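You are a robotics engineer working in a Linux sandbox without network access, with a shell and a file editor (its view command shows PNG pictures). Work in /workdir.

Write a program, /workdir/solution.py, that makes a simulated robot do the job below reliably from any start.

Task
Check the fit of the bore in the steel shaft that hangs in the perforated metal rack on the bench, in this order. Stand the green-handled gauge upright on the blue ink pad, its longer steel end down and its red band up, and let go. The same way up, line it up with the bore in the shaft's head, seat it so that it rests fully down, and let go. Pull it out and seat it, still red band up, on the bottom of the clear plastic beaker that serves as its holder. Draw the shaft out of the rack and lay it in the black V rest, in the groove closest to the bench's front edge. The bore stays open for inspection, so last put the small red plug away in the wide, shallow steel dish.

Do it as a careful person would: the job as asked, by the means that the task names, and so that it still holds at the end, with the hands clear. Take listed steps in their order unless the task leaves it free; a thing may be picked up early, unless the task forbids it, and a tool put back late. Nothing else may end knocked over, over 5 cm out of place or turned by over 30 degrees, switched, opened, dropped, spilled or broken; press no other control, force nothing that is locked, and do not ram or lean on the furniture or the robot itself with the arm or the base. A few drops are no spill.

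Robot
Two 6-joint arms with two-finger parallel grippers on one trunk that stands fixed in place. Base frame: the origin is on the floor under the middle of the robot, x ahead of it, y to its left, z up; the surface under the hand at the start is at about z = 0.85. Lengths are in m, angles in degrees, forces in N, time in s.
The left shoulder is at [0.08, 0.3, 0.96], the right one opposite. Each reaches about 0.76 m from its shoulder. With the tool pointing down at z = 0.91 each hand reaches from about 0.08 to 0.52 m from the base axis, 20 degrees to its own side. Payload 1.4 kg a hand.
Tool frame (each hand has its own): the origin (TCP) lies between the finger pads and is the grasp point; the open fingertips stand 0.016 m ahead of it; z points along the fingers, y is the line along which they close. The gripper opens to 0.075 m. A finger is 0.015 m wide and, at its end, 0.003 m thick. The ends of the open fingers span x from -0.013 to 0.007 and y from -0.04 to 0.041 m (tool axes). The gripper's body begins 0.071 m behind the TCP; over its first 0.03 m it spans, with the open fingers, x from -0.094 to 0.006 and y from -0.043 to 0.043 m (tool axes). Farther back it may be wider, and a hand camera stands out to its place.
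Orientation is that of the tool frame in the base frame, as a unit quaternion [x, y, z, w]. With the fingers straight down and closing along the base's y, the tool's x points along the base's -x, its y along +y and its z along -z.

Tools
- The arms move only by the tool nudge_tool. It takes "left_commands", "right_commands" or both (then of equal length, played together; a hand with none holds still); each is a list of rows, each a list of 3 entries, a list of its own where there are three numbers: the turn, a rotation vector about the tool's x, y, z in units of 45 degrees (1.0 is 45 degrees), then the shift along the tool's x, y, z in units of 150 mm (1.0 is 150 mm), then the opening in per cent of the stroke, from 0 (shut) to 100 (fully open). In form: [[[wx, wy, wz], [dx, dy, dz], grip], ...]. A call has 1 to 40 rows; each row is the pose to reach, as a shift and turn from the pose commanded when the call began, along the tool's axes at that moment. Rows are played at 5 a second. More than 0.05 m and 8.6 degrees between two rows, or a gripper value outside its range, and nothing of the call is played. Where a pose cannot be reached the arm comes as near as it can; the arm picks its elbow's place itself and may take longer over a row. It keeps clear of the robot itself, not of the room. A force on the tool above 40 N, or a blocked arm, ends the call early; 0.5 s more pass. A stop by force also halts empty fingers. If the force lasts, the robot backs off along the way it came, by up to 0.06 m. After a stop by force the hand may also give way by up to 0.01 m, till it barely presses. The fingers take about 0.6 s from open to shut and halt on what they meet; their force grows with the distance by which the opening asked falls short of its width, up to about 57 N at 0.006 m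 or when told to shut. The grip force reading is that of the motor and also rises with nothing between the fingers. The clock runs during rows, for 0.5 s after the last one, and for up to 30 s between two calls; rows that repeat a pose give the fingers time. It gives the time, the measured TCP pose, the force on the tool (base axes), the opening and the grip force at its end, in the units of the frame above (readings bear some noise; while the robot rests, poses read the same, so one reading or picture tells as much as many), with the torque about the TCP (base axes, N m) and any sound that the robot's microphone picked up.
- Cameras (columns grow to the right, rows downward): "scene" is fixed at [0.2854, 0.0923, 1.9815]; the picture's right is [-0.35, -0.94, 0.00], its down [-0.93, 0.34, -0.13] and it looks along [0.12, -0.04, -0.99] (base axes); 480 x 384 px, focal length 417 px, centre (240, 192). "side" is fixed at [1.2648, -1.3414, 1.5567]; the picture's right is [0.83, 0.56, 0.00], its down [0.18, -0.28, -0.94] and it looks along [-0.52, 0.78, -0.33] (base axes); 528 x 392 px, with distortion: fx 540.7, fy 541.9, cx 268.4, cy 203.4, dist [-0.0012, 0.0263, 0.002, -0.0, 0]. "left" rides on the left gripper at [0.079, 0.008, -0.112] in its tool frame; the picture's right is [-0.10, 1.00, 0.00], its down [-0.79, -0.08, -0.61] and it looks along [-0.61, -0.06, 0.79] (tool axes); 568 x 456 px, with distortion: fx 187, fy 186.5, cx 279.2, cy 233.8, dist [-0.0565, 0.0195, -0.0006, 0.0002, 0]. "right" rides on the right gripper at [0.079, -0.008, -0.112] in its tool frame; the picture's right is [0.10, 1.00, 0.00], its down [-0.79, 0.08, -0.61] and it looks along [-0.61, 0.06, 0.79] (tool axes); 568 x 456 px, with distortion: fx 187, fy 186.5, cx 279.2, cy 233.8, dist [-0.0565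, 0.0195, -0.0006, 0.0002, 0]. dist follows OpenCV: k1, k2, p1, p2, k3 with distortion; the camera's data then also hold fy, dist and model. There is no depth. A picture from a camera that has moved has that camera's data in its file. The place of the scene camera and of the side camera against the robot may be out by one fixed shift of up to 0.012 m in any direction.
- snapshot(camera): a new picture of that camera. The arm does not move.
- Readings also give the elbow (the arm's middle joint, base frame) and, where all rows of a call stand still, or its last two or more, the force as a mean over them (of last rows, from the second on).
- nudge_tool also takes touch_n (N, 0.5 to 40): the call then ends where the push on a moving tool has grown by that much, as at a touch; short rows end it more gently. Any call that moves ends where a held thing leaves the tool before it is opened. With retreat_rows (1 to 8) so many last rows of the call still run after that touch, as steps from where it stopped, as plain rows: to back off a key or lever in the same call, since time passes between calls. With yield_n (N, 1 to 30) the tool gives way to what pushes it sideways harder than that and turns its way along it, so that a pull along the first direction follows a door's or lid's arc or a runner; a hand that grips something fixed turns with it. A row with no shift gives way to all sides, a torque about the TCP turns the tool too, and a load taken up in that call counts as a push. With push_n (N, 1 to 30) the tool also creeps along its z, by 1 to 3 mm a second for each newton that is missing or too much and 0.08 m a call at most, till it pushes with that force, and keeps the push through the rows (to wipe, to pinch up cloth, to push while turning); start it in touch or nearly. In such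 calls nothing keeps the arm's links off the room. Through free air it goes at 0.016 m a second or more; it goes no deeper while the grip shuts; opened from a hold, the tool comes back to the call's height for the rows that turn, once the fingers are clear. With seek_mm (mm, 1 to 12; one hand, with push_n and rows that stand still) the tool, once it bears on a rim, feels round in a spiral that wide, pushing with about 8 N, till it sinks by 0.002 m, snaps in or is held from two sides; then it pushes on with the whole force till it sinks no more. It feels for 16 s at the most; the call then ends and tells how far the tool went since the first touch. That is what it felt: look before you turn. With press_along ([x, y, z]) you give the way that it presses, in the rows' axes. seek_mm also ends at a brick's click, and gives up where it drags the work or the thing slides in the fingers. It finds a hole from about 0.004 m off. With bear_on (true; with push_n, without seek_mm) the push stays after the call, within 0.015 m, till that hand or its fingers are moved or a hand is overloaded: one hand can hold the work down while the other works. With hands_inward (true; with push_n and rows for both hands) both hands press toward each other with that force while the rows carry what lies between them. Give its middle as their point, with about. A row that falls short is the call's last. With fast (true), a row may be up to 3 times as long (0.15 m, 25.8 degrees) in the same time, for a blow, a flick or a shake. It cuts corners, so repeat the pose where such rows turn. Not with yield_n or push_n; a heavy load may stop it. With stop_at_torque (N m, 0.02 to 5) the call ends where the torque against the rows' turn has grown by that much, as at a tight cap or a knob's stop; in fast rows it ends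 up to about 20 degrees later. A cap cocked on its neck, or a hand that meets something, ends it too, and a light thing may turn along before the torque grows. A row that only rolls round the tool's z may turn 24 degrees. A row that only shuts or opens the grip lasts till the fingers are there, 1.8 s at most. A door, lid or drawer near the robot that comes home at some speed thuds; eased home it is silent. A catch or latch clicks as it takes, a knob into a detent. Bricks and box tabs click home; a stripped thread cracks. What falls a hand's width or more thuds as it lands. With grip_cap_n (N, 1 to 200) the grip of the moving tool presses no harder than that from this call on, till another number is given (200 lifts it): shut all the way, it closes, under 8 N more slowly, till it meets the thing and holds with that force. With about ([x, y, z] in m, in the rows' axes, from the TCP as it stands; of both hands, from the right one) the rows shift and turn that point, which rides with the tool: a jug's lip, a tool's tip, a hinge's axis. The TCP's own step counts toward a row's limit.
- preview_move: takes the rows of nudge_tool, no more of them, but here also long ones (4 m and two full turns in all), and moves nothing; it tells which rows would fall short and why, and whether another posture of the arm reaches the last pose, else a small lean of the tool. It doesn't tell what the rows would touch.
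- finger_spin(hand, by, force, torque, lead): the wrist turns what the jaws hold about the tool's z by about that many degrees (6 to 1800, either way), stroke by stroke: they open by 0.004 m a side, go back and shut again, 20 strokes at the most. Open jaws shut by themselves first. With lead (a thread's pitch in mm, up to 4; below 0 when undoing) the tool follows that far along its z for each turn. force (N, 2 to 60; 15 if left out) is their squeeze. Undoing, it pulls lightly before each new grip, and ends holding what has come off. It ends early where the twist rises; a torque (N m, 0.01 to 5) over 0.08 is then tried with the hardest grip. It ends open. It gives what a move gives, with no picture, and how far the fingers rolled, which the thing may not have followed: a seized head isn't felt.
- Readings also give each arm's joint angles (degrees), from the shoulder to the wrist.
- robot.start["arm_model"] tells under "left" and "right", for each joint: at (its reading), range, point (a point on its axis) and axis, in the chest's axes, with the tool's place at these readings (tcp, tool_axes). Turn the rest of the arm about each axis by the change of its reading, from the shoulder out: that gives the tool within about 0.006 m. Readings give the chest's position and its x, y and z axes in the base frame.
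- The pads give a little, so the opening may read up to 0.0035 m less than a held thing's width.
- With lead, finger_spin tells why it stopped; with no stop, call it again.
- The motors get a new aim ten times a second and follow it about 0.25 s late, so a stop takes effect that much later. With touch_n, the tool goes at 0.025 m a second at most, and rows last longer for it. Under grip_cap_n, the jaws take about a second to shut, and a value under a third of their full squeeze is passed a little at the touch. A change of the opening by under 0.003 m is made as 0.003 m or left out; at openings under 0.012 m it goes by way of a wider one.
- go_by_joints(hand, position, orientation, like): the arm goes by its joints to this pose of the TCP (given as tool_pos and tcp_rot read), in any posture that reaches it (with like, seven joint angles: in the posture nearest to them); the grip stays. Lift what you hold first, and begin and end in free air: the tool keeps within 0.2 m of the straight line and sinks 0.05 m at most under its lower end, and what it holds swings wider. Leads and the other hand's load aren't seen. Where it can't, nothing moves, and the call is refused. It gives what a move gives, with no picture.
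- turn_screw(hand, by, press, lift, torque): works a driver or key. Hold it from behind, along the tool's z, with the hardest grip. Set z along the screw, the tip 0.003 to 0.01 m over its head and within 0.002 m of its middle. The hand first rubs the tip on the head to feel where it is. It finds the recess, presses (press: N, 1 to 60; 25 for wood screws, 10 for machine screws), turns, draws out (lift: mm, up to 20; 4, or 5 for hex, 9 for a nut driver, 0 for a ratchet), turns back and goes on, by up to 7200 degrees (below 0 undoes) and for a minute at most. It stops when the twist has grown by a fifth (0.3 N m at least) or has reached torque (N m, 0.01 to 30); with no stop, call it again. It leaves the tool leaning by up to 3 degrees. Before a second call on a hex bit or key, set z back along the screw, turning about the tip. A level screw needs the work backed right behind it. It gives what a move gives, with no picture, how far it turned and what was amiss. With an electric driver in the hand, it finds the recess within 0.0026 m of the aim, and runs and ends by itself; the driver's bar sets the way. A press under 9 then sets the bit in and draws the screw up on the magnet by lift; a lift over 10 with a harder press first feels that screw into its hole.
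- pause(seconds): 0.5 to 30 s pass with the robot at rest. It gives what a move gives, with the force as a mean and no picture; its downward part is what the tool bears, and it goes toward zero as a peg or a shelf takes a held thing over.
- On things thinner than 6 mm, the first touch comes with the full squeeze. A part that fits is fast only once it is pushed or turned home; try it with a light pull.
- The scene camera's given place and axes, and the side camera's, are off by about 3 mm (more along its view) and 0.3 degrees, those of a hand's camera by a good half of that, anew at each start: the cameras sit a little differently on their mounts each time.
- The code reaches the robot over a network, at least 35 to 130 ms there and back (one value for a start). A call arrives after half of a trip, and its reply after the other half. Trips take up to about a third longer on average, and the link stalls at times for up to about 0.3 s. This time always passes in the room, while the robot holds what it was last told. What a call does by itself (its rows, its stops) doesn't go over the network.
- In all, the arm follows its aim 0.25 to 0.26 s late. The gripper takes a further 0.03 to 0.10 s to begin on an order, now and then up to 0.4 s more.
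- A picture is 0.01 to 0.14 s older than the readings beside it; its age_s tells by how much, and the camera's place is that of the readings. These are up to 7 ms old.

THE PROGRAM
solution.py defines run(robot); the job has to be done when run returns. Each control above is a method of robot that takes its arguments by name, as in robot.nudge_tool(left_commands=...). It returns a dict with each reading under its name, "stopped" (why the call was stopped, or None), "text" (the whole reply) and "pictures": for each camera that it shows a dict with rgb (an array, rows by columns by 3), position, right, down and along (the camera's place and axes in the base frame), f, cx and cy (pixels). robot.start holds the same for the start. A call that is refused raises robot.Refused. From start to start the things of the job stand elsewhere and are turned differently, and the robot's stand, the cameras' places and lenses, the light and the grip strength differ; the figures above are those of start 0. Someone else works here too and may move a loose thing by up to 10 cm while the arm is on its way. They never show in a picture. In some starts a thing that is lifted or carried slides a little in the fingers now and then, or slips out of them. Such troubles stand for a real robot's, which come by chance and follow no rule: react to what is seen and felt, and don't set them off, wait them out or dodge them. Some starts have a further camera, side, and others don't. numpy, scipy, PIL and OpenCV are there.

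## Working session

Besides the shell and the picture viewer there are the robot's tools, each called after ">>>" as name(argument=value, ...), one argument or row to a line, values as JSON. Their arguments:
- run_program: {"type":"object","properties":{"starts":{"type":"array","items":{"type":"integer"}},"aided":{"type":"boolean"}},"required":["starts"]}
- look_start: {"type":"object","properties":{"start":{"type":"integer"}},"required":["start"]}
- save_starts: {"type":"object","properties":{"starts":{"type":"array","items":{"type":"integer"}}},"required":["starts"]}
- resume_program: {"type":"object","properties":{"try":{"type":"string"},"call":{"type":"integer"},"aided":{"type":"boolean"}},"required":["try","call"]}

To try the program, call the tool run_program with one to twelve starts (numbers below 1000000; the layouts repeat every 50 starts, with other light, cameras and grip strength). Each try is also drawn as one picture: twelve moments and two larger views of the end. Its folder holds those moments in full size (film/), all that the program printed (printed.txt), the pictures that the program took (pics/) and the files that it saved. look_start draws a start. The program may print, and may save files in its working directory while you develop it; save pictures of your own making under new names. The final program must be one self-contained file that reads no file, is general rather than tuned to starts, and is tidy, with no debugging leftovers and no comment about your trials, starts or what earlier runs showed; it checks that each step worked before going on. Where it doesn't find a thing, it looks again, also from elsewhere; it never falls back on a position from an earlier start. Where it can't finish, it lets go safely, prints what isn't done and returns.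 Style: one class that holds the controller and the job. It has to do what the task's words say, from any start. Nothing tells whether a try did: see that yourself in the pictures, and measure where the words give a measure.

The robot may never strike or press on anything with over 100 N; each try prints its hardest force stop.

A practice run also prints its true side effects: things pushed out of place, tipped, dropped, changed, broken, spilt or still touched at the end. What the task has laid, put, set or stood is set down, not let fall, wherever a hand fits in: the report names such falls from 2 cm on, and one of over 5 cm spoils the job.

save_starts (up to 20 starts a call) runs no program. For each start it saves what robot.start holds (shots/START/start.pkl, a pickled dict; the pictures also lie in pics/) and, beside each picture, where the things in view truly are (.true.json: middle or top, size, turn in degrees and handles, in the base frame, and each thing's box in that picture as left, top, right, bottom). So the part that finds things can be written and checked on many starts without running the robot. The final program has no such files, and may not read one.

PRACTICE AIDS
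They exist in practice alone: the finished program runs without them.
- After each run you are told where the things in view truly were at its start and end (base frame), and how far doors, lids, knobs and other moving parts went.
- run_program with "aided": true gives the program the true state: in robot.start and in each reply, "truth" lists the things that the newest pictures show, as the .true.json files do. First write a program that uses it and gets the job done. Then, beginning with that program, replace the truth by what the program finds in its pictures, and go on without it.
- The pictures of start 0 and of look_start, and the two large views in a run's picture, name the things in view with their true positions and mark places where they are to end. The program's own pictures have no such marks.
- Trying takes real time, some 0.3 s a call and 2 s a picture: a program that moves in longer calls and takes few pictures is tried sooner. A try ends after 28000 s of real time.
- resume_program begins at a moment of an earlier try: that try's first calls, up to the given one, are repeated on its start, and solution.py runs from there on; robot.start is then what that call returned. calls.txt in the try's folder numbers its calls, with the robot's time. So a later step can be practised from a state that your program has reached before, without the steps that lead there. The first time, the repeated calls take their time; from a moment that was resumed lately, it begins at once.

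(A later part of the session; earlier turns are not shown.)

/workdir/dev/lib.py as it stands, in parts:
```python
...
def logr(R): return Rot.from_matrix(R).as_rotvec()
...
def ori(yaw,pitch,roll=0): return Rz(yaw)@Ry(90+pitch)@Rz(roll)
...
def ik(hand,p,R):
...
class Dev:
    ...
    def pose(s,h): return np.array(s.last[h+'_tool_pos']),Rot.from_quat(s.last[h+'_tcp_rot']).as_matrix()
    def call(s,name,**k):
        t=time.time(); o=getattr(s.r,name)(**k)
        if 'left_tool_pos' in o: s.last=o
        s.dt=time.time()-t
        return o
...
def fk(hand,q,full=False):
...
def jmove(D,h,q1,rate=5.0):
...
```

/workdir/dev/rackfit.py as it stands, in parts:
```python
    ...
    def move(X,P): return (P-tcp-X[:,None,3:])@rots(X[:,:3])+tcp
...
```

View /workdir/v/a.png

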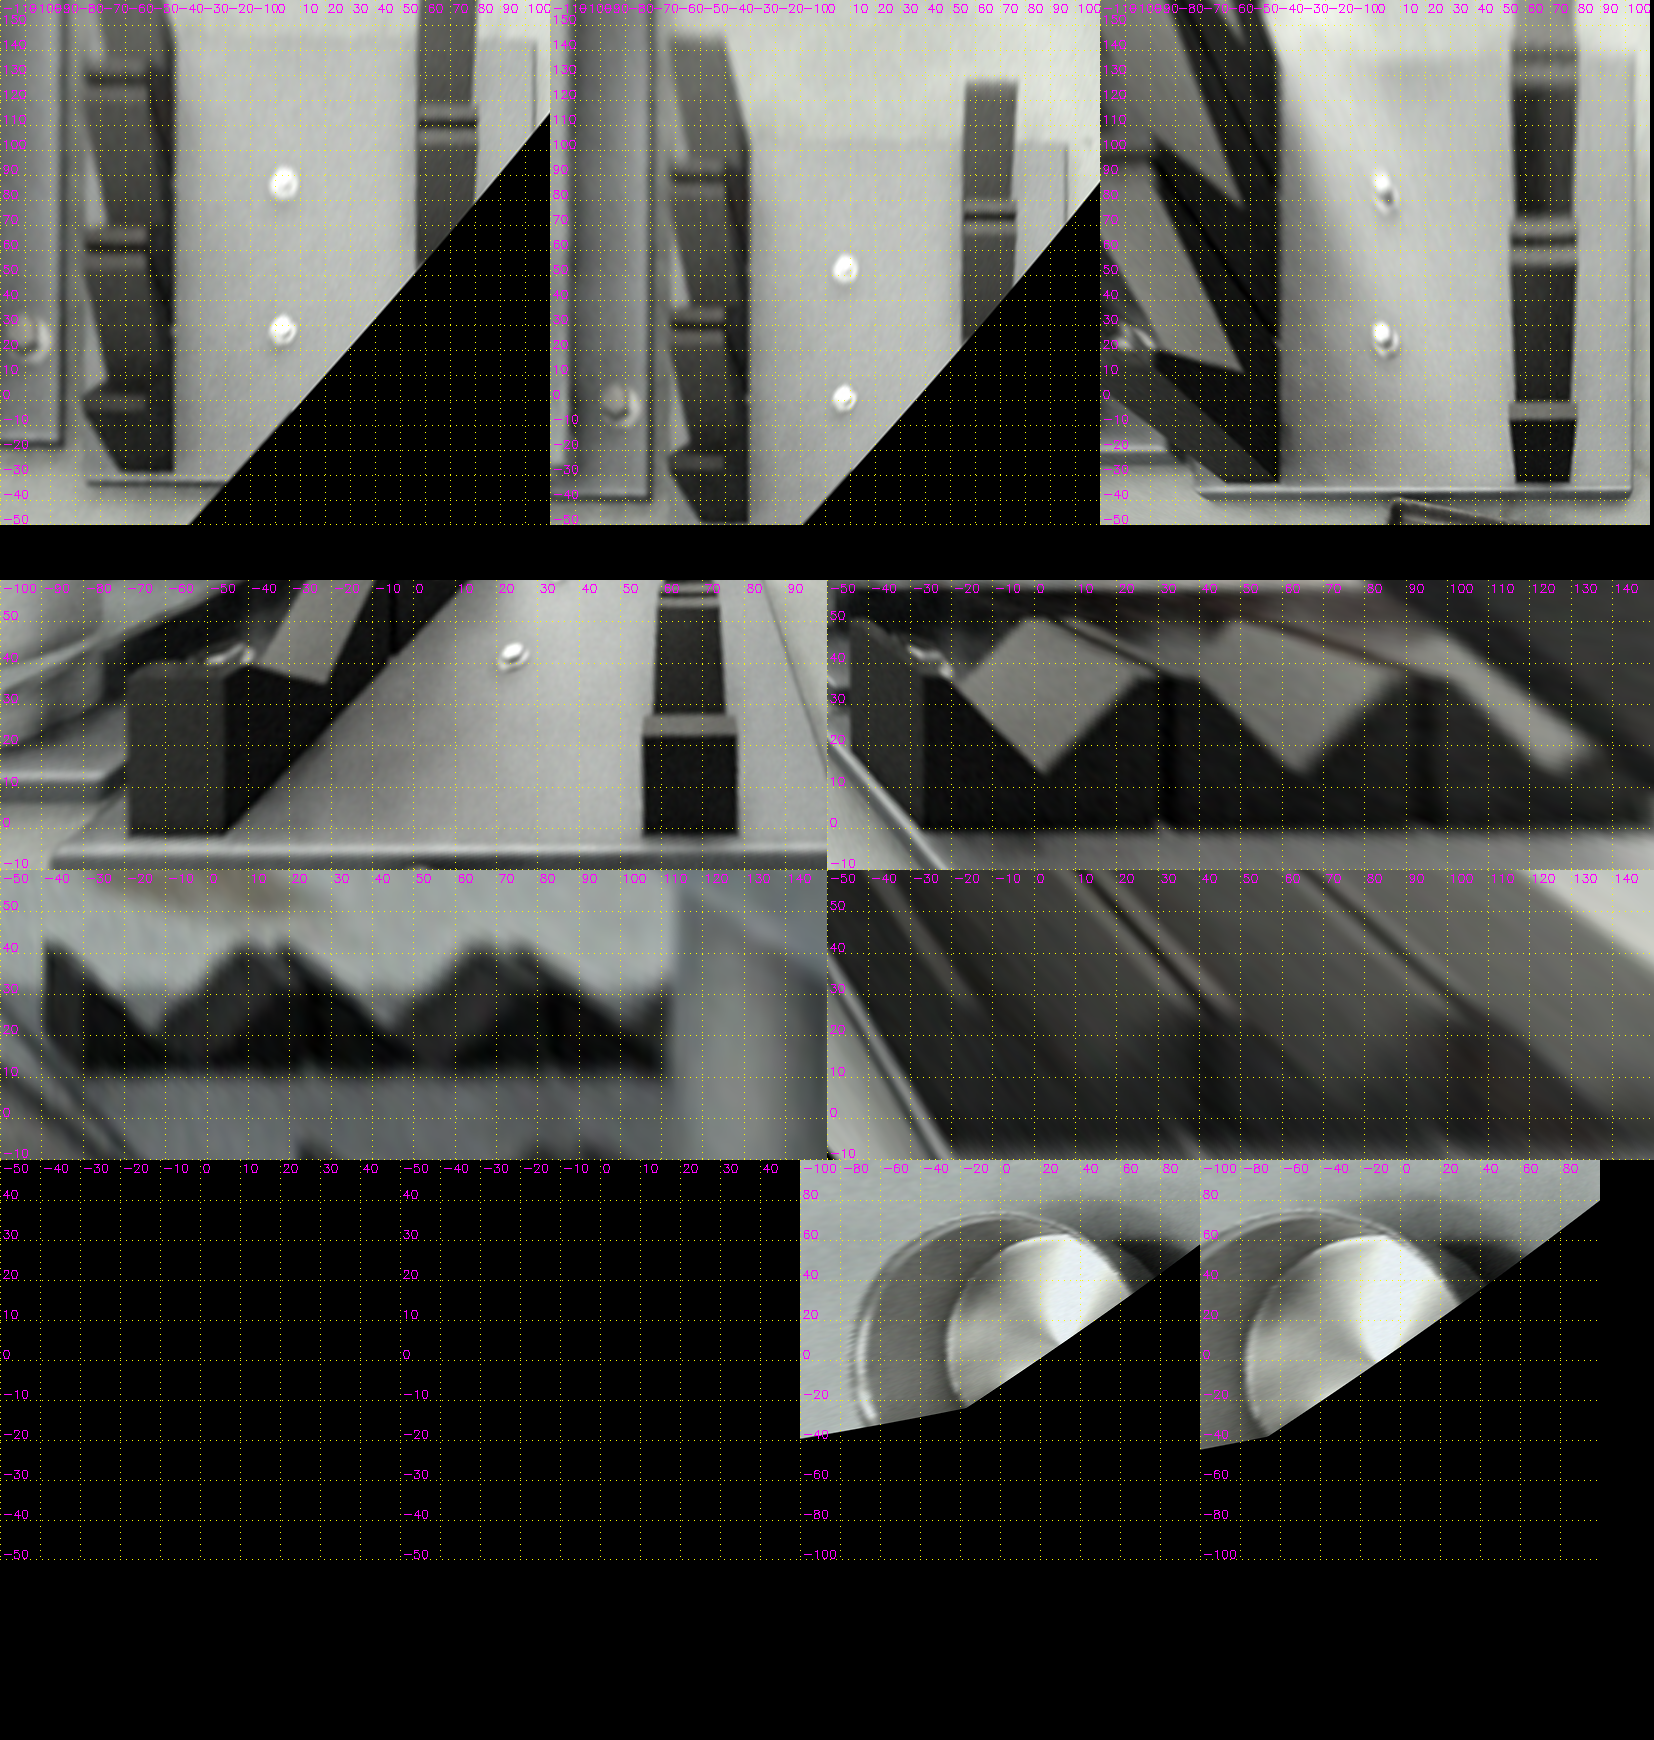

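```bash
cd /workdir; cat > solution.py <<'E'
import sys; sys.path.insert(0,'/workdir/dev')
from cam import *
def run(robot):
    sys.stdout=open('log.txt','w',buffering=1)
    D=Dev(robot); h='left'
    p,R=D.pose(h)
    D.move(h,p+[0,0,0.07]); D.move(h,[0.4,0.3,1.12],ori(0,50))
    def go(qs):
        p0,R0=D.cmd[h]; P=[fk(h,q) for q in qs]
        rows=[[(np.degrees(logr(R0.T@R))/45).tolist(),(R0.T@(p-p0)/0.15).tolist(),100] for p,R in P]
        o=D.call('nudge_tool',left_commands=rows); D.cmd[h]=P[-1]
        return ik(h,*D.pose(h))[0]
    for p,R in [([0.64,0.1,1.13],ori(-20,12)),([0.42,0.25,1.02],ori(-10,50))]:
        q0=ik(h,p,R)[0]; jmove(D,h,q0)
        print('pause'); 
        for i in range(2):
            D.call('pause',seconds=1.0); print((ik(h,*D.pose(h))[0]-q0).round(2))
        sg=np.array([1,1,-1,1,1,1.])
        for a in [0.25,0.5,0.75,1,1.25,1.5,1.75,2,1.75,1.5,1.25,1,0.75,0.5,0.25,0,-0.25,-0.5,-1,-1.5,-1,0,0.5,1.5,0]:
            q=go([q0+a*sg]); print(a,((q-q0)*sg).round(2),D.last['left_ft_force'])
        print('dither')
        for s in (1,-1):
            q=go([q0+s*a*sg for a in (1.3,-1.1,0.9,-0.8,0.7,-0.6,0.5,-0.4,0.3,0)]); print(((q-q0)*sg).round(2),((D.pose(h)[0]-p)*1e3).round(1))
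E
```

```text
(no output)
```

>>> run_program(
  starts=[0],
)

```text
start 0: the program ran to its end; ended at 67 s after 62 calls; force stops 0; side effects: none; picture: runs/008_start0/film.png
truly, at the start (base frame, m): green plug gauge middle [0.447, 0.03, 0.863], turned -90.0 degrees; ink pad top [0.459, -0.286, 0.864], turned -101.0 degrees; shaft bore at A4 top [0.65, 0.082, 0.999], turned -90.0 degrees; beaker top [0.373, -0.048, 0.854], turned -59.0 degrees; steel shaft middle [0.65, 0.082, 0.948], turned -16.0 degrees; black V rest front groove top [0.61, -0.25, 0.868], turned -90.0 degrees; red bore plug middle [0.457, 0.109, 0.867], turned 150.0 degrees; steel parts dish middle [0.42, 0.237, 0.871], turned 101.0 degrees; ink pad middle [0.495, -0.293, 0.858], turned -101.0 degrees; right bench drawer middle [0.483, -0.379, 0.74], slid to 0.0 (shut 0.0, open 0.34); plastic beaker middle [0.373, -0.048, 0.893], turned -59.0 degrees; left bench drawer middle [0.483, 0.52, 0.74], slid to 0.0 (shut 0.0, open 0.34); leak tester start button middle [0.61, 0.578, 0.886], slid to -0.0 (shut 0.0, open 0.004); leak tester power switch middle [0.607, 0.627, 0.879], turned to 0.0 degrees (shut 0.0, open 90.0); route card middle [0.66, -0.6, 0.85], turned -86.0 degrees
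truly, at the end (base frame, m): green plug gauge middle [0.447, 0.03, 0.863], turned -90.0 degrees; ink pad top [0.459, -0.286, 0.864], turned -101.0 degrees; shaft bore at A4 top [0.65, 0.082, 0.999], turned -90.0 degrees; beaker top [0.373, -0.048, 0.854], turned -59.0 degrees; steel shaft middle [0.65, 0.082, 0.948], turned -16.0 degrees; black V rest front groove top [0.61, -0.25, 0.868], turned -90.0 degrees; red bore plug middle [0.457, 0.109, 0.867], turned 150.0 degrees; steel parts dish middle [0.42, 0.237, 0.871], turned 101.0 degrees; ink pad middle [0.495, -0.293, 0.858], turned -101.0 degrees; right bench drawer middle [0.483, -0.379, 0.74], slid to 0.0 (shut 0.0, open 0.34); plastic beaker middle [0.373, -0.048, 0.893], turned -59.0 degrees; left bench drawer middle [0.483, 0.52, 0.74], slid to 0.0 (shut 0.0, open 0.34); leak tester start button middle [0.61, 0.578, 0.886], slid to -0.0 (shut 0.0, open 0.004); route card middle [0.66, -0.6, 0.85], turned -86.0 degrees; leak tester power switch middle [0.607, 0.627, 0.879], turned to 0.0 degrees (shut 0.0, open 90.0)
truly, parts that move: right bench drawer slides from 0 (shut) to 340 (open) mm: 0 at the start, 0 to 0 on the way, 0 at the end; left bench drawer slides from 0 (shut) to 340 (open) mm: 0 at the start, 0 to 0 on the way, 0 at the end; leak tester start button slides from 0 (shut) to 4 (open) mm: -0 at the start, -0 to -0 on the way, -0 at the end; leak tester power switch turns from 0 (shut) to 90 (open) degrees: 0 at the start, 0 to 0 on the way, 0 at the end; clamp wedge bolt slides from 0 (shut) to 72 (open) mm: 0 at the start, 0 to 0 on the way, 0 at the end
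```

```bash
cd /workdir; cat $(ls -d runs/* | tail -1)/log.txt | tail -n +5
```

```text
 t 8.5 left [0.6374, 0.106, 1.1292] q [18.2, 25.3, 0.0, 72.9, 4.1, 88.5, -0.1] F [-9.7, 4.6, -5.0] T [0.0, 0.01, 0.03] gap 0.075 0.1 None real 2.9
   dq [-0.5 -1.   1.4 -0.1 -0.2  0.2] []
pause
[-0.47 -0.97  1.13 -0.06 -0.3   0.07]
[-0.46 -0.94  1.06 -0.02 -0.29  0.07]
0.25 [-0.06 -0.66 -0.8   0.1  -0.06  0.16] [-10.3, 3.9, -4.4]
0.5 [ 0.31 -0.36 -0.64 -0.01  0.23  0.15] [-5.1, 1.7, -2.5]
0.75 [ 0.48 -0.02  0.19  0.52  0.28  0.43] [0.1, 0.0, 1.1]
1 [0.87 0.08 0.1  0.52 0.88 0.82] [-7.0, 3.3, -3.4]
1.25 [1.09 0.3  0.28 0.47 1.09 0.87] [-4.3, 2.2, -1.6]
1.5 [1.27 0.81 1.17 1.3  1.24 1.15] [-3.2, 1.9, -2.0]
1.75 [1.51 0.85 1.27 1.4  1.38 1.11] [-2.5, 1.5, -1.3]
2 [1.64 1.04 1.49 1.85 1.38 1.45] [-3.8, 2.5, -1.8]
1.75 [1.6  1.04 1.54 1.9  1.34 1.45] [-3.2, 1.1, -1.8]
1.5 [1.51 1.   1.15 1.13 1.35 1.44] [2.8, -0.9, 1.5]
1.25 [1.31 1.01 1.16 1.15 1.24 1.33] [-4.2, 1.3, -2.6]
1 [1.32 0.99 0.95 1.02 1.28 1.01] [3.5, -1.3, 2.0]
0.75 [1.1  0.93 0.79 0.82 1.17 1.04] [0.7, -1.2, 1.0]
0.5 [0.82 0.89 0.29 0.41 1.   0.75] [4.8, -2.0, 0.9]
0.25 [0.47 0.8  0.13 0.14 0.44 0.37] [6.7, -3.4, 0.9]
0 [ 0.21  0.68 -0.14 -0.21  0.3   0.04] [10.4, -4.0, 4.3]
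-0.25 [-0.06  0.7  -0.13 -0.13  0.03 -0.01] [1.1, -1.3, -0.6]
-0.5 [-0.34  0.35 -0.49 -0.36 -0.21 -0.26] [6.3, -3.6, 2.9]
-1 [-0.97  0.06 -0.91 -0.84 -1.14 -0.65] [6.7, -2.9, 1.0]
-1.5 [-1.23 -0.79 -1.86 -1.57 -1.24 -1.35] [0.3, -0.7, -0.6]
-1 [-0.94 -0.68 -1.6  -1.25 -0.87 -1.34] [-0.5, 0.1, -1.4]
0 [-0.27 -0.72 -1.54 -1.24 -0.37 -0.32] [-2.4, 1.8, -0.3]
0.5 [ 0.31 -0.05  0.15 -0.13  0.23  0.23] [-5.4, 2.0, -2.0]
1.5 [1.09 0.83 0.43 0.13 0.81 1.09] [-0.2, 0.7, -0.2]
0 [0.22 0.82 0.71 0.58 0.14 0.04] [3.3, -1.9, -0.4]
dither
[ 0.04  0.02 -0.4  -0.32 -0.03  0.07] [-0.1 -0.6 -2.3]
[ 0.04 -0.04  0.19  0.15  0.11  0.22] [-0.2 -0.2  1.4]
 t 39.3 left [0.4236, 0.2487, 1.0195] q [7.4, -5.8, 0.0, 107.5, 38.0, 88.0, -2.1] F [4.7, -2.0, 2.5] T [-0.01, -0.02, 0.03] gap 0.075 0.0 None real 2.3
   dq [ 0.   0.6 -0.3 -0.5 -0.3 -0.1] []
pause
[-0.01  0.56 -0.22 -0.64 -0.27 -0.05]
[-0.02  0.54 -0.17 -0.66 -0.29 -0.06]
0.25 [ 0.22  0.63  0.29 -0.39  0.05  0.31] [1.6, 1.1, 0.1]
0.5 [ 0.27  0.5   0.18 -0.11  0.04  0.25] [-1.7, 0.4, 0.1]
0.75 [0.39 0.52 0.14 0.19 0.1  0.36] [-1.6, 1.1, -0.8]
1 [0.57 0.65 0.36 0.63 0.53 0.75] [-3.0, 0.8, -2.7]
1.25 [0.86 0.69 0.29 0.52 0.67 0.87] [-2.9, 0.7, -1.8]
1.5 [1.36 1.05 0.66 0.78 1.3  1.51] [-3.3, 0.9, -2.6]
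1.75 [1.38 1.56 1.19 1.17 1.15 1.48] [-2.5, 0.8, -2.5]
2 [1.76 1.47 1.11 1.18 1.53 1.84] [-5.4, 2.8, -4.4]
1.75 [1.76 1.54 1.36 1.51 1.67 1.92] [-2.7, 0.5, -1.4]
1.5 [1.57 1.48 1.3  1.51 1.59 1.89] [0.0, 1.0, 0.4]
1.25 [1.35 1.41 1.23 1.25 1.14 1.45] [2.5, -0.7, 1.9]
1 [1.08 1.43 1.23 1.23 0.97 1.24] [2.5, 0.0, 1.3]
0.75 [1.01 1.45 1.29 1.25 1.03 0.78] [2.8, -1.2, 1.0]
0.5 [0.81 0.94 0.65 0.65 0.85 0.75] [2.0, -0.9, 0.9]
0.25 [0.49 0.9  0.59 0.63 0.54 0.54] [3.1, -1.3, 2.1]
0 [0.23 0.54 0.39 0.42 0.14 0.3 ] [2.3, -1.6, 1.8]
-0.25 [-0.01  0.55  0.38  0.4  -0.01  0.11] [2.7, -1.0, 1.9]
-0.5 [-0.49  0.13 -0.04  0.06 -0.6  -0.4 ] [-0.3, -0.3, -0.9]
-1 [-0.59 -0.37 -0.39 -0.3  -0.54 -0.53] [2.9, -0.9, 2.0]
-1.5 [-1.3  -1.16 -1.42 -1.37 -1.29 -1.22] [5.9, -1.4, 2.7]
-1 [-1.16 -1.19 -1.44 -1.22 -1.34 -1.17] [-0.6, -0.2, -0.8]
0 [-0.28 -0.37 -0.43 -0.23 -0.39 -0.41] [-3.1, 1.2, -2.6]
0.5 [ 0.49 -0.03 -0.04  0.06  0.43  0.44] [-6.5, 2.6, -5.1]
1.5 [1.32 0.85 0.76 1.1  1.46 1.3 ] [-4.3, 1.3, -3.6]
0 [0.23 0.58 0.36 0.36 0.21 0.15] [4.6, -2.2, 3.5]
dither
[-0.13 -0.13 -0.06  0.29 -0.26 -0.17] [-1.4  0.4 -0.2]
[-0.07 -0.1  -0.3   0.01 -0.19 -0.01] [-1.2  0.1 -1.4]
```

```bash
cd /workdir; ls; ls dev runs v | head -120; cat dev/lib.py
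```

```text
dev
pics
runs
shots
solution.py
start0
v
dev:
__pycache__
cam.py
fit.py
kin.py
lib.py
meas.py
mont.py
rackfit.py
sheet.py
table.py

runs:
004_start0
005_start0
006_start0
007_start0
007_start1
007_start3
008_start0

v:
a.png
b.png
c.png
import numpy as np, pickle, time
from scipy.spatial.transform import Rotation as Rot
np.set_printoptions(precision=4,suppress=True,linewidth=170)
def rotv(v): return Rot.from_rotvec(np.asarray(v,float)).as_matrix()
def logr(R): return Rot.from_matrix(R).as_rotvec()
def Rz(a): return rotv([0,0,np.radians(a)])
def Ry(a): return rotv([0,np.radians(a),0])
def Rx(a): return rotv([np.radians(a),0,0])
def ori(yaw,pitch,roll=0): return Rz(yaw)@Ry(90+pitch)@Rz(roll)
SIDE={'left':1,'right':-1}
L1=0.264;L2=np.hypot(0.06,0.245);A2=np.arctan2(0.06,0.245)
def ik(hand,p,R):
    w=np.asarray(p)-R@[0.044,0,0.1663]-[0.06,0.3*SIDE[hand],0.96]
    q1=np.arctan2(w[1],w[0])
    a,b,c=Rot.from_matrix(rotv([0,0,-q1])@R).as_euler('YXZ')
    if a<-1: a+=2*np.pi
    r=np.hypot(w[0],w[1])-0.02-0.074*np.sin(a); z=w[2]-0.074*np.cos(a)
    d=np.hypot(r,z)
    ce=np.clip((d*d-L1*L1-L2*L2)/(2*L1*L2),-1,1); e=np.arccos(ce)
    q2=np.arctan2(r,z)-np.arctan2(L2*np.sin(e),L1+L2*np.cos(e)); q3=e+A2; q4=a-q2-q3
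    s=-SIDE[hand]
    return np.degrees([s*q1,q2,q3,q4,np.pi/2+s*b,s*c]),L1+L2-d
class Dev:
    def __init__(s,robot):
        s.r=robot; s.last=robot.start; s.log=[]; s.grip={'left':100,'right':100}; s.n=0; s.cmd={h:s.pose(h) for h in SIDE}
    def pose(s,h): return np.array(s.last[h+'_tool_pos']),Rot.from_quat(s.last[h+'_tcp_rot']).as_matrix()
    def call(s,name,**k):
        t=time.time(); o=getattr(s.r,name)(**k)
        if 'left_tool_pos' in o: s.last=o
        s.dt=time.time()-t
        return o
    def show(s,h,tag=''):
        o=s.last; print(tag,'t',o['time'],h,o[h+'_tool_pos'],'q',o[h+'_joint angles'],'F',o[h+'_ft_force'],'T',o[h+'_ft_torque'],'gap',o[h+'_finger_gap'],o[h+'_finger_force'],o['stopped'],'real %.1f'%s.dt)
    def move(s,h,p,R=None,grip=None,step=0.025,astep=6,hold=0,tag='',**k):
        p0,R0=s.cmd[h]
        if R is None: R=R0
        if grip is not None: s.grip[h]=grip
        assert ok(h,p,R,1),ik(h,p,R)
        d=R0.T@(np.asarray(p)-p0); w=np.degrees(logr(R0.T@R))
        n=int(max(1,np.ceil(np.linalg.norm(d)/step),np.ceil(np.linalg.norm(w)/astep)))
        n=min(n,40-hold)
        rows=[[(w*(i+1)/n/45).tolist(),(d*(i+1)/n/0.15).tolist(),s.grip[h]] for i in range(n)]
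        rows+=[rows[-1]]*hold
        o=s.call('nudge_tool',**{h+'_commands':rows},**k)
        p1,R1=s.pose(h); s.cmd[h]=(np.array(p,float),R)
        s.show(h,tag); q,m=ik(h,p,R); print('    err mm',((p1-p)*1000).round(1),'deg',np.degrees(logr(R1@R.T)).round(2),'dq',(np.array(s.last[h+'_joint angles'])[[0,1,3,4,5,6]]-q).round(2),[v for k,v in o.items() if 'reach' in k])
        return o
    def goto(s,h,p,R,tag=''):
        o=s.call('go_by_joints',hand=h,position=list(map(float,p)),orientation=Rot.from_matrix(R).as_quat().tolist())
        p1,R1=s.pose(h); s.cmd[h]=(np.array(p,float),R)
        s.show(h,tag); q,m=ik(h,p,R); print('    err mm',((p1-p)*1000).round(1),'deg',np.degrees(logr(R1@R.T)).round(2),'dq',(np.array(s.last[h+'_joint angles'])[[0,1,3,4,5,6]]-q).round(2),[v for k,v in o.items() if 'reach' in k])
        return o
    def snap(s,cam,tag=''):
        o=s.call('snapshot',camera=cam)
        rec=dict(tag=tag,cam=cam,pic=dict(o['pictures'][cam]),read={k:v for k,v in s.last.items() if k not in('pictures','truth')},truth=o.get('truth'))
        rec['pic']['rgb']=np.array(rec['pic']['rgb'])
        pickle.dump(rec,open('snap_%03d_%s_%s.pkl'%(s.n,cam,tag),'wb')); s.n+=1
        return o
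LO=np.array([-148,-88,2,-88,2,-118.]);HI=np.array([173,118,175,88,178,118.])
def ok(h,p,R,m=3):
    q,s=ik(h,p,R); return s>0.002 and (q>LO+m).all() and (q<HI-m).all()
def fk(hand,q,full=False):
    s=-SIDE[hand]; q=np.radians(q)
    R1=rotv([0,0,s*q[0]]); b=np.array([0.06,0.3*SIDE[hand],0.96]); p2=b+R1@[0.02,0,0]
    R2=R1@rotv([0,q[1],0]); p3=p2+R2@[0,0,L1]
    R3=R2@rotv([0,q[2],0]); p4=p3+R3@[-0.06,0,0.245]
    R4=R3@rotv([0,q[3],0]); p5=p4+R4@[0,0,0.074]
    R5=R4@rotv([s*(q[4]-np.pi/2),0,0]); R6=R5@rotv([0,0,s*q[5]])
    p=p5+R6@[0.044,0,0.1663]
    if full: return p,R6,np.array([b,p2,p3,p4,p5,p5]),np.array([[0,0,s],R1[:,1],R1[:,1],R1[:,1],s*R4[:,0],s*R5[:,2]])
    return p,R6
def jmove(D,h,q1,rate=5.0):
    p0,R0=D.cmd[h]; q0,_=ik(h,p0,R0)
    n=int(np.ceil(max(np.abs(q1-q0).max()/2.5,1)))
    while True:
        P=[fk(h,q0+(q1-q0)*(i+1)/n) for i in range(n)]
        A=[(p0,R0)]+P
        if n<=1: break
        m=max(max(np.linalg.norm(a[0]-b[0])/0.03,np.degrees(np.linalg.norm(logr(a[1].T@b[1])))/7) for a,b in zip(A,A[1:]))
        if m<=1: break
        n+=2
    for k in range(0,n,40):
        p0,R0=D.cmd[h]
        rows=[[(np.degrees(logr(R0.T@R))/45).tolist(),(R0.T@(p-p0)/0.15).tolist(),D.grip[h]] for p,R in P[k:k+40]]
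        o=D.call('nudge_tool',**{h+'_commands':rows}); D.cmd[h]=P[k:k+40][-1]
    D.show(h); print('   dq',(np.array(o[h+'_joint angles'])[[0,1,3,4,5,6]]-q1).round(1),[v for k,v in o.items() if 'reach' in k])
```

```bash
cd /workdir; cat dev/cam.py dev/fit.py dev/rackfit.py dev/meas.py dev/mont.py dev/sheet.py dev/table.py
```

```text
import numpy as np, cv2, pickle, json, glob
from lib import *
class Cam:
    def __init__(s,pic):
        s.rgb=np.asarray(pic['rgb']); s.p=np.array(pic['position'],float)
        s.R=Rot.from_matrix(np.array([pic['right'],pic['down'],pic['along']]).T).as_matrix()
        s.fx=pic['f']; s.fy=pic.get('fy',pic['f']); s.cx=pic['cx']; s.cy=pic['cy']; s.dist=np.array(pic.get('dist',np.zeros(5)),float)
        s.K=np.array([[s.fx,0,s.cx],[0,s.fy,s.cy],[0,0,1.]])
    def proj(s,P,off=-0.5):
        c=(np.asarray(P,float)-s.p)@s.R
        z=np.maximum(c[...,2],1e-6); x=c[...,0]/z; y=c[...,1]/z; r2=x*x+y*y
        k1,k2,p1,p2,k3=s.dist; f=1+r2*(k1+r2*(k2+r2*k3))
        xd=x*f+2*p1*x*y+p2*(r2+2*x*x); yd=y*f+p1*(r2+2*y*y)+2*p2*x*y
        return np.stack([s.fx*xd+s.cx+off,s.fy*yd+s.cy+off],-1)
    def ray(s,uv,off=-0.5):
        uv=np.asarray(uv,float)-off; n=cv2.undistortPointsIter(uv.reshape(-1,1,2),s.K,s.dist,None,None,(3,30,1e-9)).reshape(-1,2)
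        d=np.c_[n,np.ones(len(n))]@s.R.T; d/=np.linalg.norm(d,axis=1)[:,None]
        return d.reshape(uv.shape[:-1]+(3,))
    def on(s,uv,z):
        d=s.ray(uv); return s.p+d*((z-s.p[2])/d[...,2])[...,None]
    def ortho(s,z,x0,x1,y0,y1,res):
        # rows: x falling, cols: y falling
        X,Y=np.meshgrid(np.arange(x1,x0,-res),np.arange(y1,y0,-res),indexing='ij')
        uv=s.proj(np.stack([X,Y,np.full_like(X,z)],-1)).astype(np.float32)
        return cv2.remap(s.rgb,uv[...,0],uv[...,1],cv2.INTER_CUBIC)
def start(s):
    d=pickle.load(open(f'/workdir/shots/{s}/start.pkl','rb')); T={}
    for f in glob.glob(f'/workdir/shots/{s}/pics/*.true.json'):
        T.update(truth(json.load(open(f))['things']))
    return d,T
def truth(things):
    T={}
    for t in things:
        n=t['name']+('_top' if 'top' in t else '')
        if n.startswith('shaft bore'): n='bore'
        t=dict(t); t['c']=np.array(t.get('centre',t.get('top'))); T[n]=t
    return T
def save(f,rgb): cv2.imwrite(f,np.ascontiguousarray(rgb[...,::-1]))
from cam import *
def gripmask(cam,hand):
    m=np.ones(cam.rgb.shape[:2],np.uint8)
    poly=np.array([[228,200],[238,200],[240,292],[322,292],[324,208],[336,208],[418,296],[380,345],[372,370],[340,385],[350,456],[200,456],[212,385],[170,362],[134,296]])
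    if hand=='left': poly=poly*[-1,1]+[558,0]
    cv2.fillPoly(m,[poly.astype(np.int32)],0); m[:3]=0
    return m
class Edges:
    def __init__(s,rgb,mask=None,g0=0.012):
        im=cv2.GaussianBlur(np.log(rgb.astype(np.float32)+25),(0,0),0.8)
        s.gx=cv2.Sobel(im,-1,1,0)/8; s.gy=cv2.Sobel(im,-1,0,1)/8
        a=(s.gx**2).mean(2); b=(s.gy**2).mean(2); c=(s.gx*s.gy).mean(2)
        m=a+b
        top=cv2.dilate(m,np.ones((3,3),np.uint8))
        w=(m/(top+1e-12))/(m+g0**2)
        if mask is not None: w*=mask; s.gx*=mask[...,None]; s.gy*=mask[...,None]
        s.f=np.dstack([(a-b)*w,2*c*w]); s.lv={}; s.g0=g0
    def level(s,sig):
        if sig not in s.lv: s.lv[sig]=cv2.GaussianBlur(s.f,(0,0),sig)*np.sqrt(1+sig*sig/1.2)
        return s.lv[sig]
    def score(s,a,b,sig):
        # a,b: [M,N,2] ends of short pieces of outline
        uv=((a+b)/2).astype(np.float32); t=b-a; l2=(t**2).sum(-1)+1e-9
        f=cv2.remap(s.level(sig),uv[...,0],uv[...,1],cv2.INTER_LINEAR)
        return (f[...,0]*(t[...,1]**2-t[...,0]**2)-f[...,1]*2*t[...,0]*t[...,1])/l2
    def seek(s,uv,n,reach):
        k=np.arange(-reach,reach+0.01,0.5); P=(uv[:,None]+n[:,None]*k[None,:,None]).astype(np.float32)
        gx=cv2.remap(s.gx,P[...,0],P[...,1],cv2.INTER_CUBIC); gy=cv2.remap(s.gy,P[...,0],P[...,1],cv2.INTER_CUBIC)
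        g=np.sqrt(((gx*n[:,None,None,0]+gy*n[:,None,None,1])**2).mean(2)); h=np.sqrt(((gy*n[:,None,None,0]-gx*n[:,None,None,1])**2).mean(2))
        pk=(g[:,1:-1]>=g[:,:-2])&(g[:,1:-1]>g[:,2:])&(g[:,1:-1]>2*h[:,1:-1])
        q=np.where(pk,(g/(g+2*s.g0))[:,1:-1]*np.exp(-0.5*(k[1:-1]/(0.7*reach))**2),0)
        i=q.argmax(1)+1; r=np.arange(len(uv)); g0,g1,g2=g[r,i-1],g[r,i],g[r,i+1]
        d=k[i]+0.25*np.clip((g0-g2)/np.minimum(g0-2*g1+g2,-1e-9),-2,2)
        return d,np.where(q.max(1)>0,g1**2/(g1**2+s.g0**2),0)
def search(E,f,x0,sd,levels=(5,3,2,1,0.6),n0=2500,n=700,keep=24,prior=0.004,seed=0):
    rng=np.random.default_rng(seed); x0=np.asarray(x0,float); sd=np.asarray(sd,float)
    X=x0+sd*rng.standard_normal((n0,len(x0))); X[0]=x0
    for li,sig in enumerate(levels):
        for rep in range(2):
            a,b,w=f(X); sc=(E.score(a,b,sig)*w).sum(-1)/(w.sum(-1)+1e-9)-prior*(((X-x0)/sd)**2).sum(1)
            o=np.argsort(-sc)[:keep]; B=X[o]; best=sc[o[0]]
            pick=rng.integers(0,keep,(3,n)); 
            X=B[np.minimum(pick[0],rng.integers(0,keep,n))]+0.5*(B[pick[1]]-B[pick[2]])*rng.random((n,1))+sd*0.03*sig*rng.standard_normal((n,len(x0)))*rng.random((n,1))
            X[:keep]=B
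    return B[0],best
def refine(E,f,x,x0,sd,reaches=(4,3,2.5,2,2)):
    x=np.array(x,float); sd=np.asarray(sd,float); K=len(x)
    for reach in reaches:
        a,b,w=f(x+np.vstack([np.zeros(K),np.diag(sd*1e-3)])); w=w if w.ndim==1 else w[0]
        uv=(a+b)/2; t=(b-a)[0]; n=np.c_[-t[:,1],t[:,0]]/(np.linalg.norm(t,axis=1)[:,None]+1e-9)
        J=((uv[1:]-uv[0])*n).sum(-1).T/1e-3
        d,q=E.seek(uv[0],n,reach); dx=np.zeros(K)
        for it in range(4):
            r=d-J@dx; W=w*q/(1+(r/(0.25*reach))**2)
            H=J.T@(J*W[:,None])+np.eye(K); dx=np.linalg.solve(H,J.T@(W*d)-(x-x0)/sd)
        x+=dx*sd
    r=d-J@dx
    return x,dict(fit=(w*q*(abs(r)<1)).sum()/w.sum(),sd=np.sqrt(np.diag(np.linalg.inv(H)))*sd,r=r,W=W,uv=uv[0],n=n)
def rots(v): return Rot.from_rotvec(v).as_matrix()
def inview(cam,P,mask=None):
    c=(P-cam.p)@cam.R; uv=cam.proj(P); h,w=cam.rgb.shape[:2]
    ok=(c[...,2]>0.02)&(np.hypot(c[...,0],c[...,1])<2.2*c[...,2])&(uv[...,0]>2)&(uv[...,0]<w-3)&(uv[...,1]>2)&(uv[...,1]<h-3)
    if mask is not None: ok&=mask[np.clip(uv[...,1],0,h-1).astype(int),np.clip(uv[...,0],0,w-1).astype(int)]>0
    return ok
import sys; sys.path.insert(0,'/workdir/dev')
from fit import *
from mont import mont
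G=dict(z=0.991,px=0.085,py=0.08,r=0.0215)
def rackmodel(cam,b,n=16,g=G):
    th=(np.arange(n)+0.5)*2*np.pi/n; rad=np.c_[np.cos(th),np.sin(th),0*th]; tan=np.c_[-np.sin(th),np.cos(th),0*th]
    P=[];T=[];W=[]
    for i in range(4):
        for j in range(-2,4):
            if i==0 and j==0: continue
            c=np.array([b[0]+g['px']*i,b[1]+g['py']*j,g['z']]); v=c-cam.p; dist=np.linalg.norm(v); v[2]=0; v/=np.linalg.norm(v)
            far=rad@v>0.2
            P.append(c+g['r']*rad-np.outer(far,[0,0,0.0015])); T.append(tan); W.append(np.where(far,0.5,1)*min(1,0.25/dist))
    return np.concatenate(P),np.concatenate(T),np.concatenate(W)
def fitrack(r,b,x0=np.zeros(6),sd=np.array([.05,.05,.05,.008,.008,.008])):
    cam=Cam(r['pic']); h=r['cam']; tcp=np.array(r['read'][h+'_tool_pos']); mask=gripmask(cam,h); E=Edges(cam.rgb,mask)
    P,T,W=rackmodel(cam,b)
    def move(X,P): return (P-tcp-X[:,None,3:])@rots(X[:,:3])+tcp
    k=inview(cam,move(x0[None],P)[0],mask); P,T,W=P[k],T[k],W[k]
    def f(X): return cam.proj(move(X,P-T*0.001)),cam.proj(move(X,P+T*0.001)),W
    x,sc=search(E,f,x0,sd)
    P,T,W=rackmodel(cam,b,32); k=inview(cam,move(x[None],P)[0],mask); P,T,W=P[k],T[k],W[k]
    x,info=refine(E,f,x,x0,sd); info['score']=sc
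    return x,info,cam
def pic(cam,info,s=1.5):
    im=cv2.resize(cam.rgb,None,fx=s,fy=s,interpolation=cv2.INTER_CUBIC)
    for uv,w,r in zip(info['uv'],info['W'],info['r']): cv2.circle(im,tuple(np.int32(((uv+0.5)*s-0.5)*8)),5,(0,255,0) if abs(r)<1 and w>0.05 else (255,0,0),-1,cv2.LINE_AA,3)
    return im[:int(300*s)][::-1,::-1]
if __name__=='__main__':
    import time
    for run in sys.argv[1:]:
        out=[];ims=[]
        for f in sorted(glob.glob(run+'/snap_*_c.pkl')):
            r=pickle.load(open(f,'rb')); b=truth(r['truth'])['bore']['c']; t=time.time()
            yaw=np.arctan2(r['read'][r['cam']+'_tool_pos'][1]-0.3*SIDE[r['cam']],r['read'][r['cam']+'_tool_pos'][0]-0.06)
            x0=np.r_[0.06*np.array([-np.sin(yaw),np.cos(yaw),0]),0,0,-0.005]
            x,info,cam=fitrack(r,b,x0)
            h=r['cam']; print(f[-16:-6],np.degrees(x[:3]).round(1),(x[3:]*1e3).round(1),'sc %.2f fit %.2f'%(info['score'],info['fit']),'%.1fs'%(time.time()-t))
            out.append(dict(hand=h,x=x,read=r['read'],score=info['score'],fit=info['fit'],sd=info['sd'])); ims.append(pic(cam,info))
        pickle.dump(out,open(run+'/rackfit.pkl','wb'))
        save('v/a.png',mont(ims[::6],2))
import sys; sys.path.insert(0,'/workdir/dev')
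from fit import *
import rackfit
from mont import mont
CAL={'right':np.array([-0.1,1.12,-1.29,4.03,1.88,-6.99,4.78,8.28,-0.79]),'left':np.array([-0.15,0.51,-0.18,2.6,0.07,1.44,6.07,1.32,1.39])}
def truecam(f,rack=False):
    r=pickle.load(open(f,'rb')); h=r['cam']; c=Cam(r['pic']); p=np.array(r['read'][h+'_tool_pos']); R=Rot.from_quat(r['read'][h+'_tcp_rot']).as_matrix()
    p1,R1=fk(h,ik(h,p,R)[0]+CAL[h][:6]); p1=p1+CAL[h][6:]/1e3
    x=np.r_[logr(R1@R.T),p1-p]
    if rack:
        x1,info,_=rackfit.fitrack(r,truth(r['truth'])['bore']['c'],x,np.array([.01,.01,.01,.003,.003,.003])); print('rack',np.degrees(x1-x)[:3].round(2),((x1-x)[3:]*1e3).round(1),round(info['fit'],2)); x=x1
    D=rotv(x[:3]); c.p=p+x[3:]+D@(c.p-p); c.R=D@c.R
    return c
def plane(c,o,u,v,ur,vr,res=0.0002,grid=0.01):
    U,V=np.meshgrid(np.arange(ur[0],ur[1],res),np.arange(vr[1],vr[0],-res))
    uv=c.proj(o+U[...,None]*u+V[...,None]*v).astype(np.float32); im=cv2.remap(c.rgb,uv[...,0],uv[...,1],cv2.INTER_CUBIC)
    for g in np.arange(np.ceil(ur[0]/grid)*grid,ur[1],grid):
        x=int(round((g-ur[0])/res)); im[::6,min(x,im.shape[1]-1)]=(255,255,0); cv2.putText(im,'%d'%round(g*1e3),(x+2,12),0,0.4,(255,0,255),1)
    for g in np.arange(np.ceil(vr[0]/grid)*grid,vr[1],grid):
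        y=int(round((vr[1]-g)/res)); im[min(y,im.shape[0]-1),::6]=(255,255,0); cv2.putText(im,'%d'%round(g*1e3),(2,y-2),0,0.4,(255,0,255),1)
    return im
def facing(c,o,ax):
    u=np.cross(o-c.p,ax); return u/np.linalg.norm(u)
import cv2,numpy as np,sys
def mont(ims,cols,scale=1):
    ims=[cv2.resize(i,None,fx=scale,fy=scale,interpolation=cv2.INTER_CUBIC) if scale!=1 else i for i in ims]
    h=max(i.shape[0] for i in ims); w=max(i.shape[1] for i in ims)
    rows=(len(ims)+cols-1)//cols
    out=np.zeros((rows*h,cols*w,3),np.uint8)
    for k,i in enumerate(ims):
        out[k//cols*h:k//cols*h+i.shape[0],k%cols*w:k%cols*w+i.shape[1]]=i
    return out
if __name__=='__main__':
    out,cols,scale=sys.argv[1],int(sys.argv[2]),float(sys.argv[3])
    cv2.imwrite(out,mont([cv2.imread(f) for f in sys.argv[4:]],cols,scale))
import sys,pickle,glob,cv2,numpy as np
sys.path.insert(0,'/workdir/dev')
from mont import mont
def load(f): return pickle.load(open(f,'rb'))
if __name__=='__main__':
    out,cols,scale=sys.argv[1],int(sys.argv[2]),float(sys.argv[3])
    ims=[]
    for f in sys.argv[4:]:
        r=load(f); im=r['pic']['rgb'][...,::-1]
        if r['cam'] in('left','right'): im=im[:330,60:500][::-1,::-1]
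        im=cv2.resize(np.ascontiguousarray(im),None,fx=scale,fy=scale,interpolation=cv2.INTER_CUBIC)
        cv2.putText(im,f.split('snap_')[-1][:-4],(5,20),0,0.6,(0,255,255),2); ims.append(im)
    cv2.imwrite(out,mont(ims,cols))
import json,glob,pickle,os
import numpy as np
for s in range(50):
    p=f'shots/{s}/start.pkl'
    if not os.path.exists(p): continue
    d=pickle.load(open(p,'rb'))
    T={}
    for f in glob.glob(f'shots/{s}/pics/*.true.json'):
        for t in json.load(open(f))['things']:
            n=t['name']+('_top' if 'top' in t else '')
            if n.startswith('shaft bore'): T['hole']=n[14:16]; n='bore'
            T[n]=t
    def g(n):
        t=T.get(n)
        if t is None: return 'none'
        c=t.get('centre',t.get('top'))
        return '%.3f,%6.3f,%.3f/%4d'%(*c,t['yaw'])
    print(s,'S' if 'side' in d['pictures'] else '-',T.get('hole'),'G',g('green plug gauge'),'P',g('ink pad_top'),'B',g('bore'),'K',g('beaker_top'),'V',g('black V rest front groove_top'),'R',g('red bore plug'),'D',g('steel parts dish'))
```

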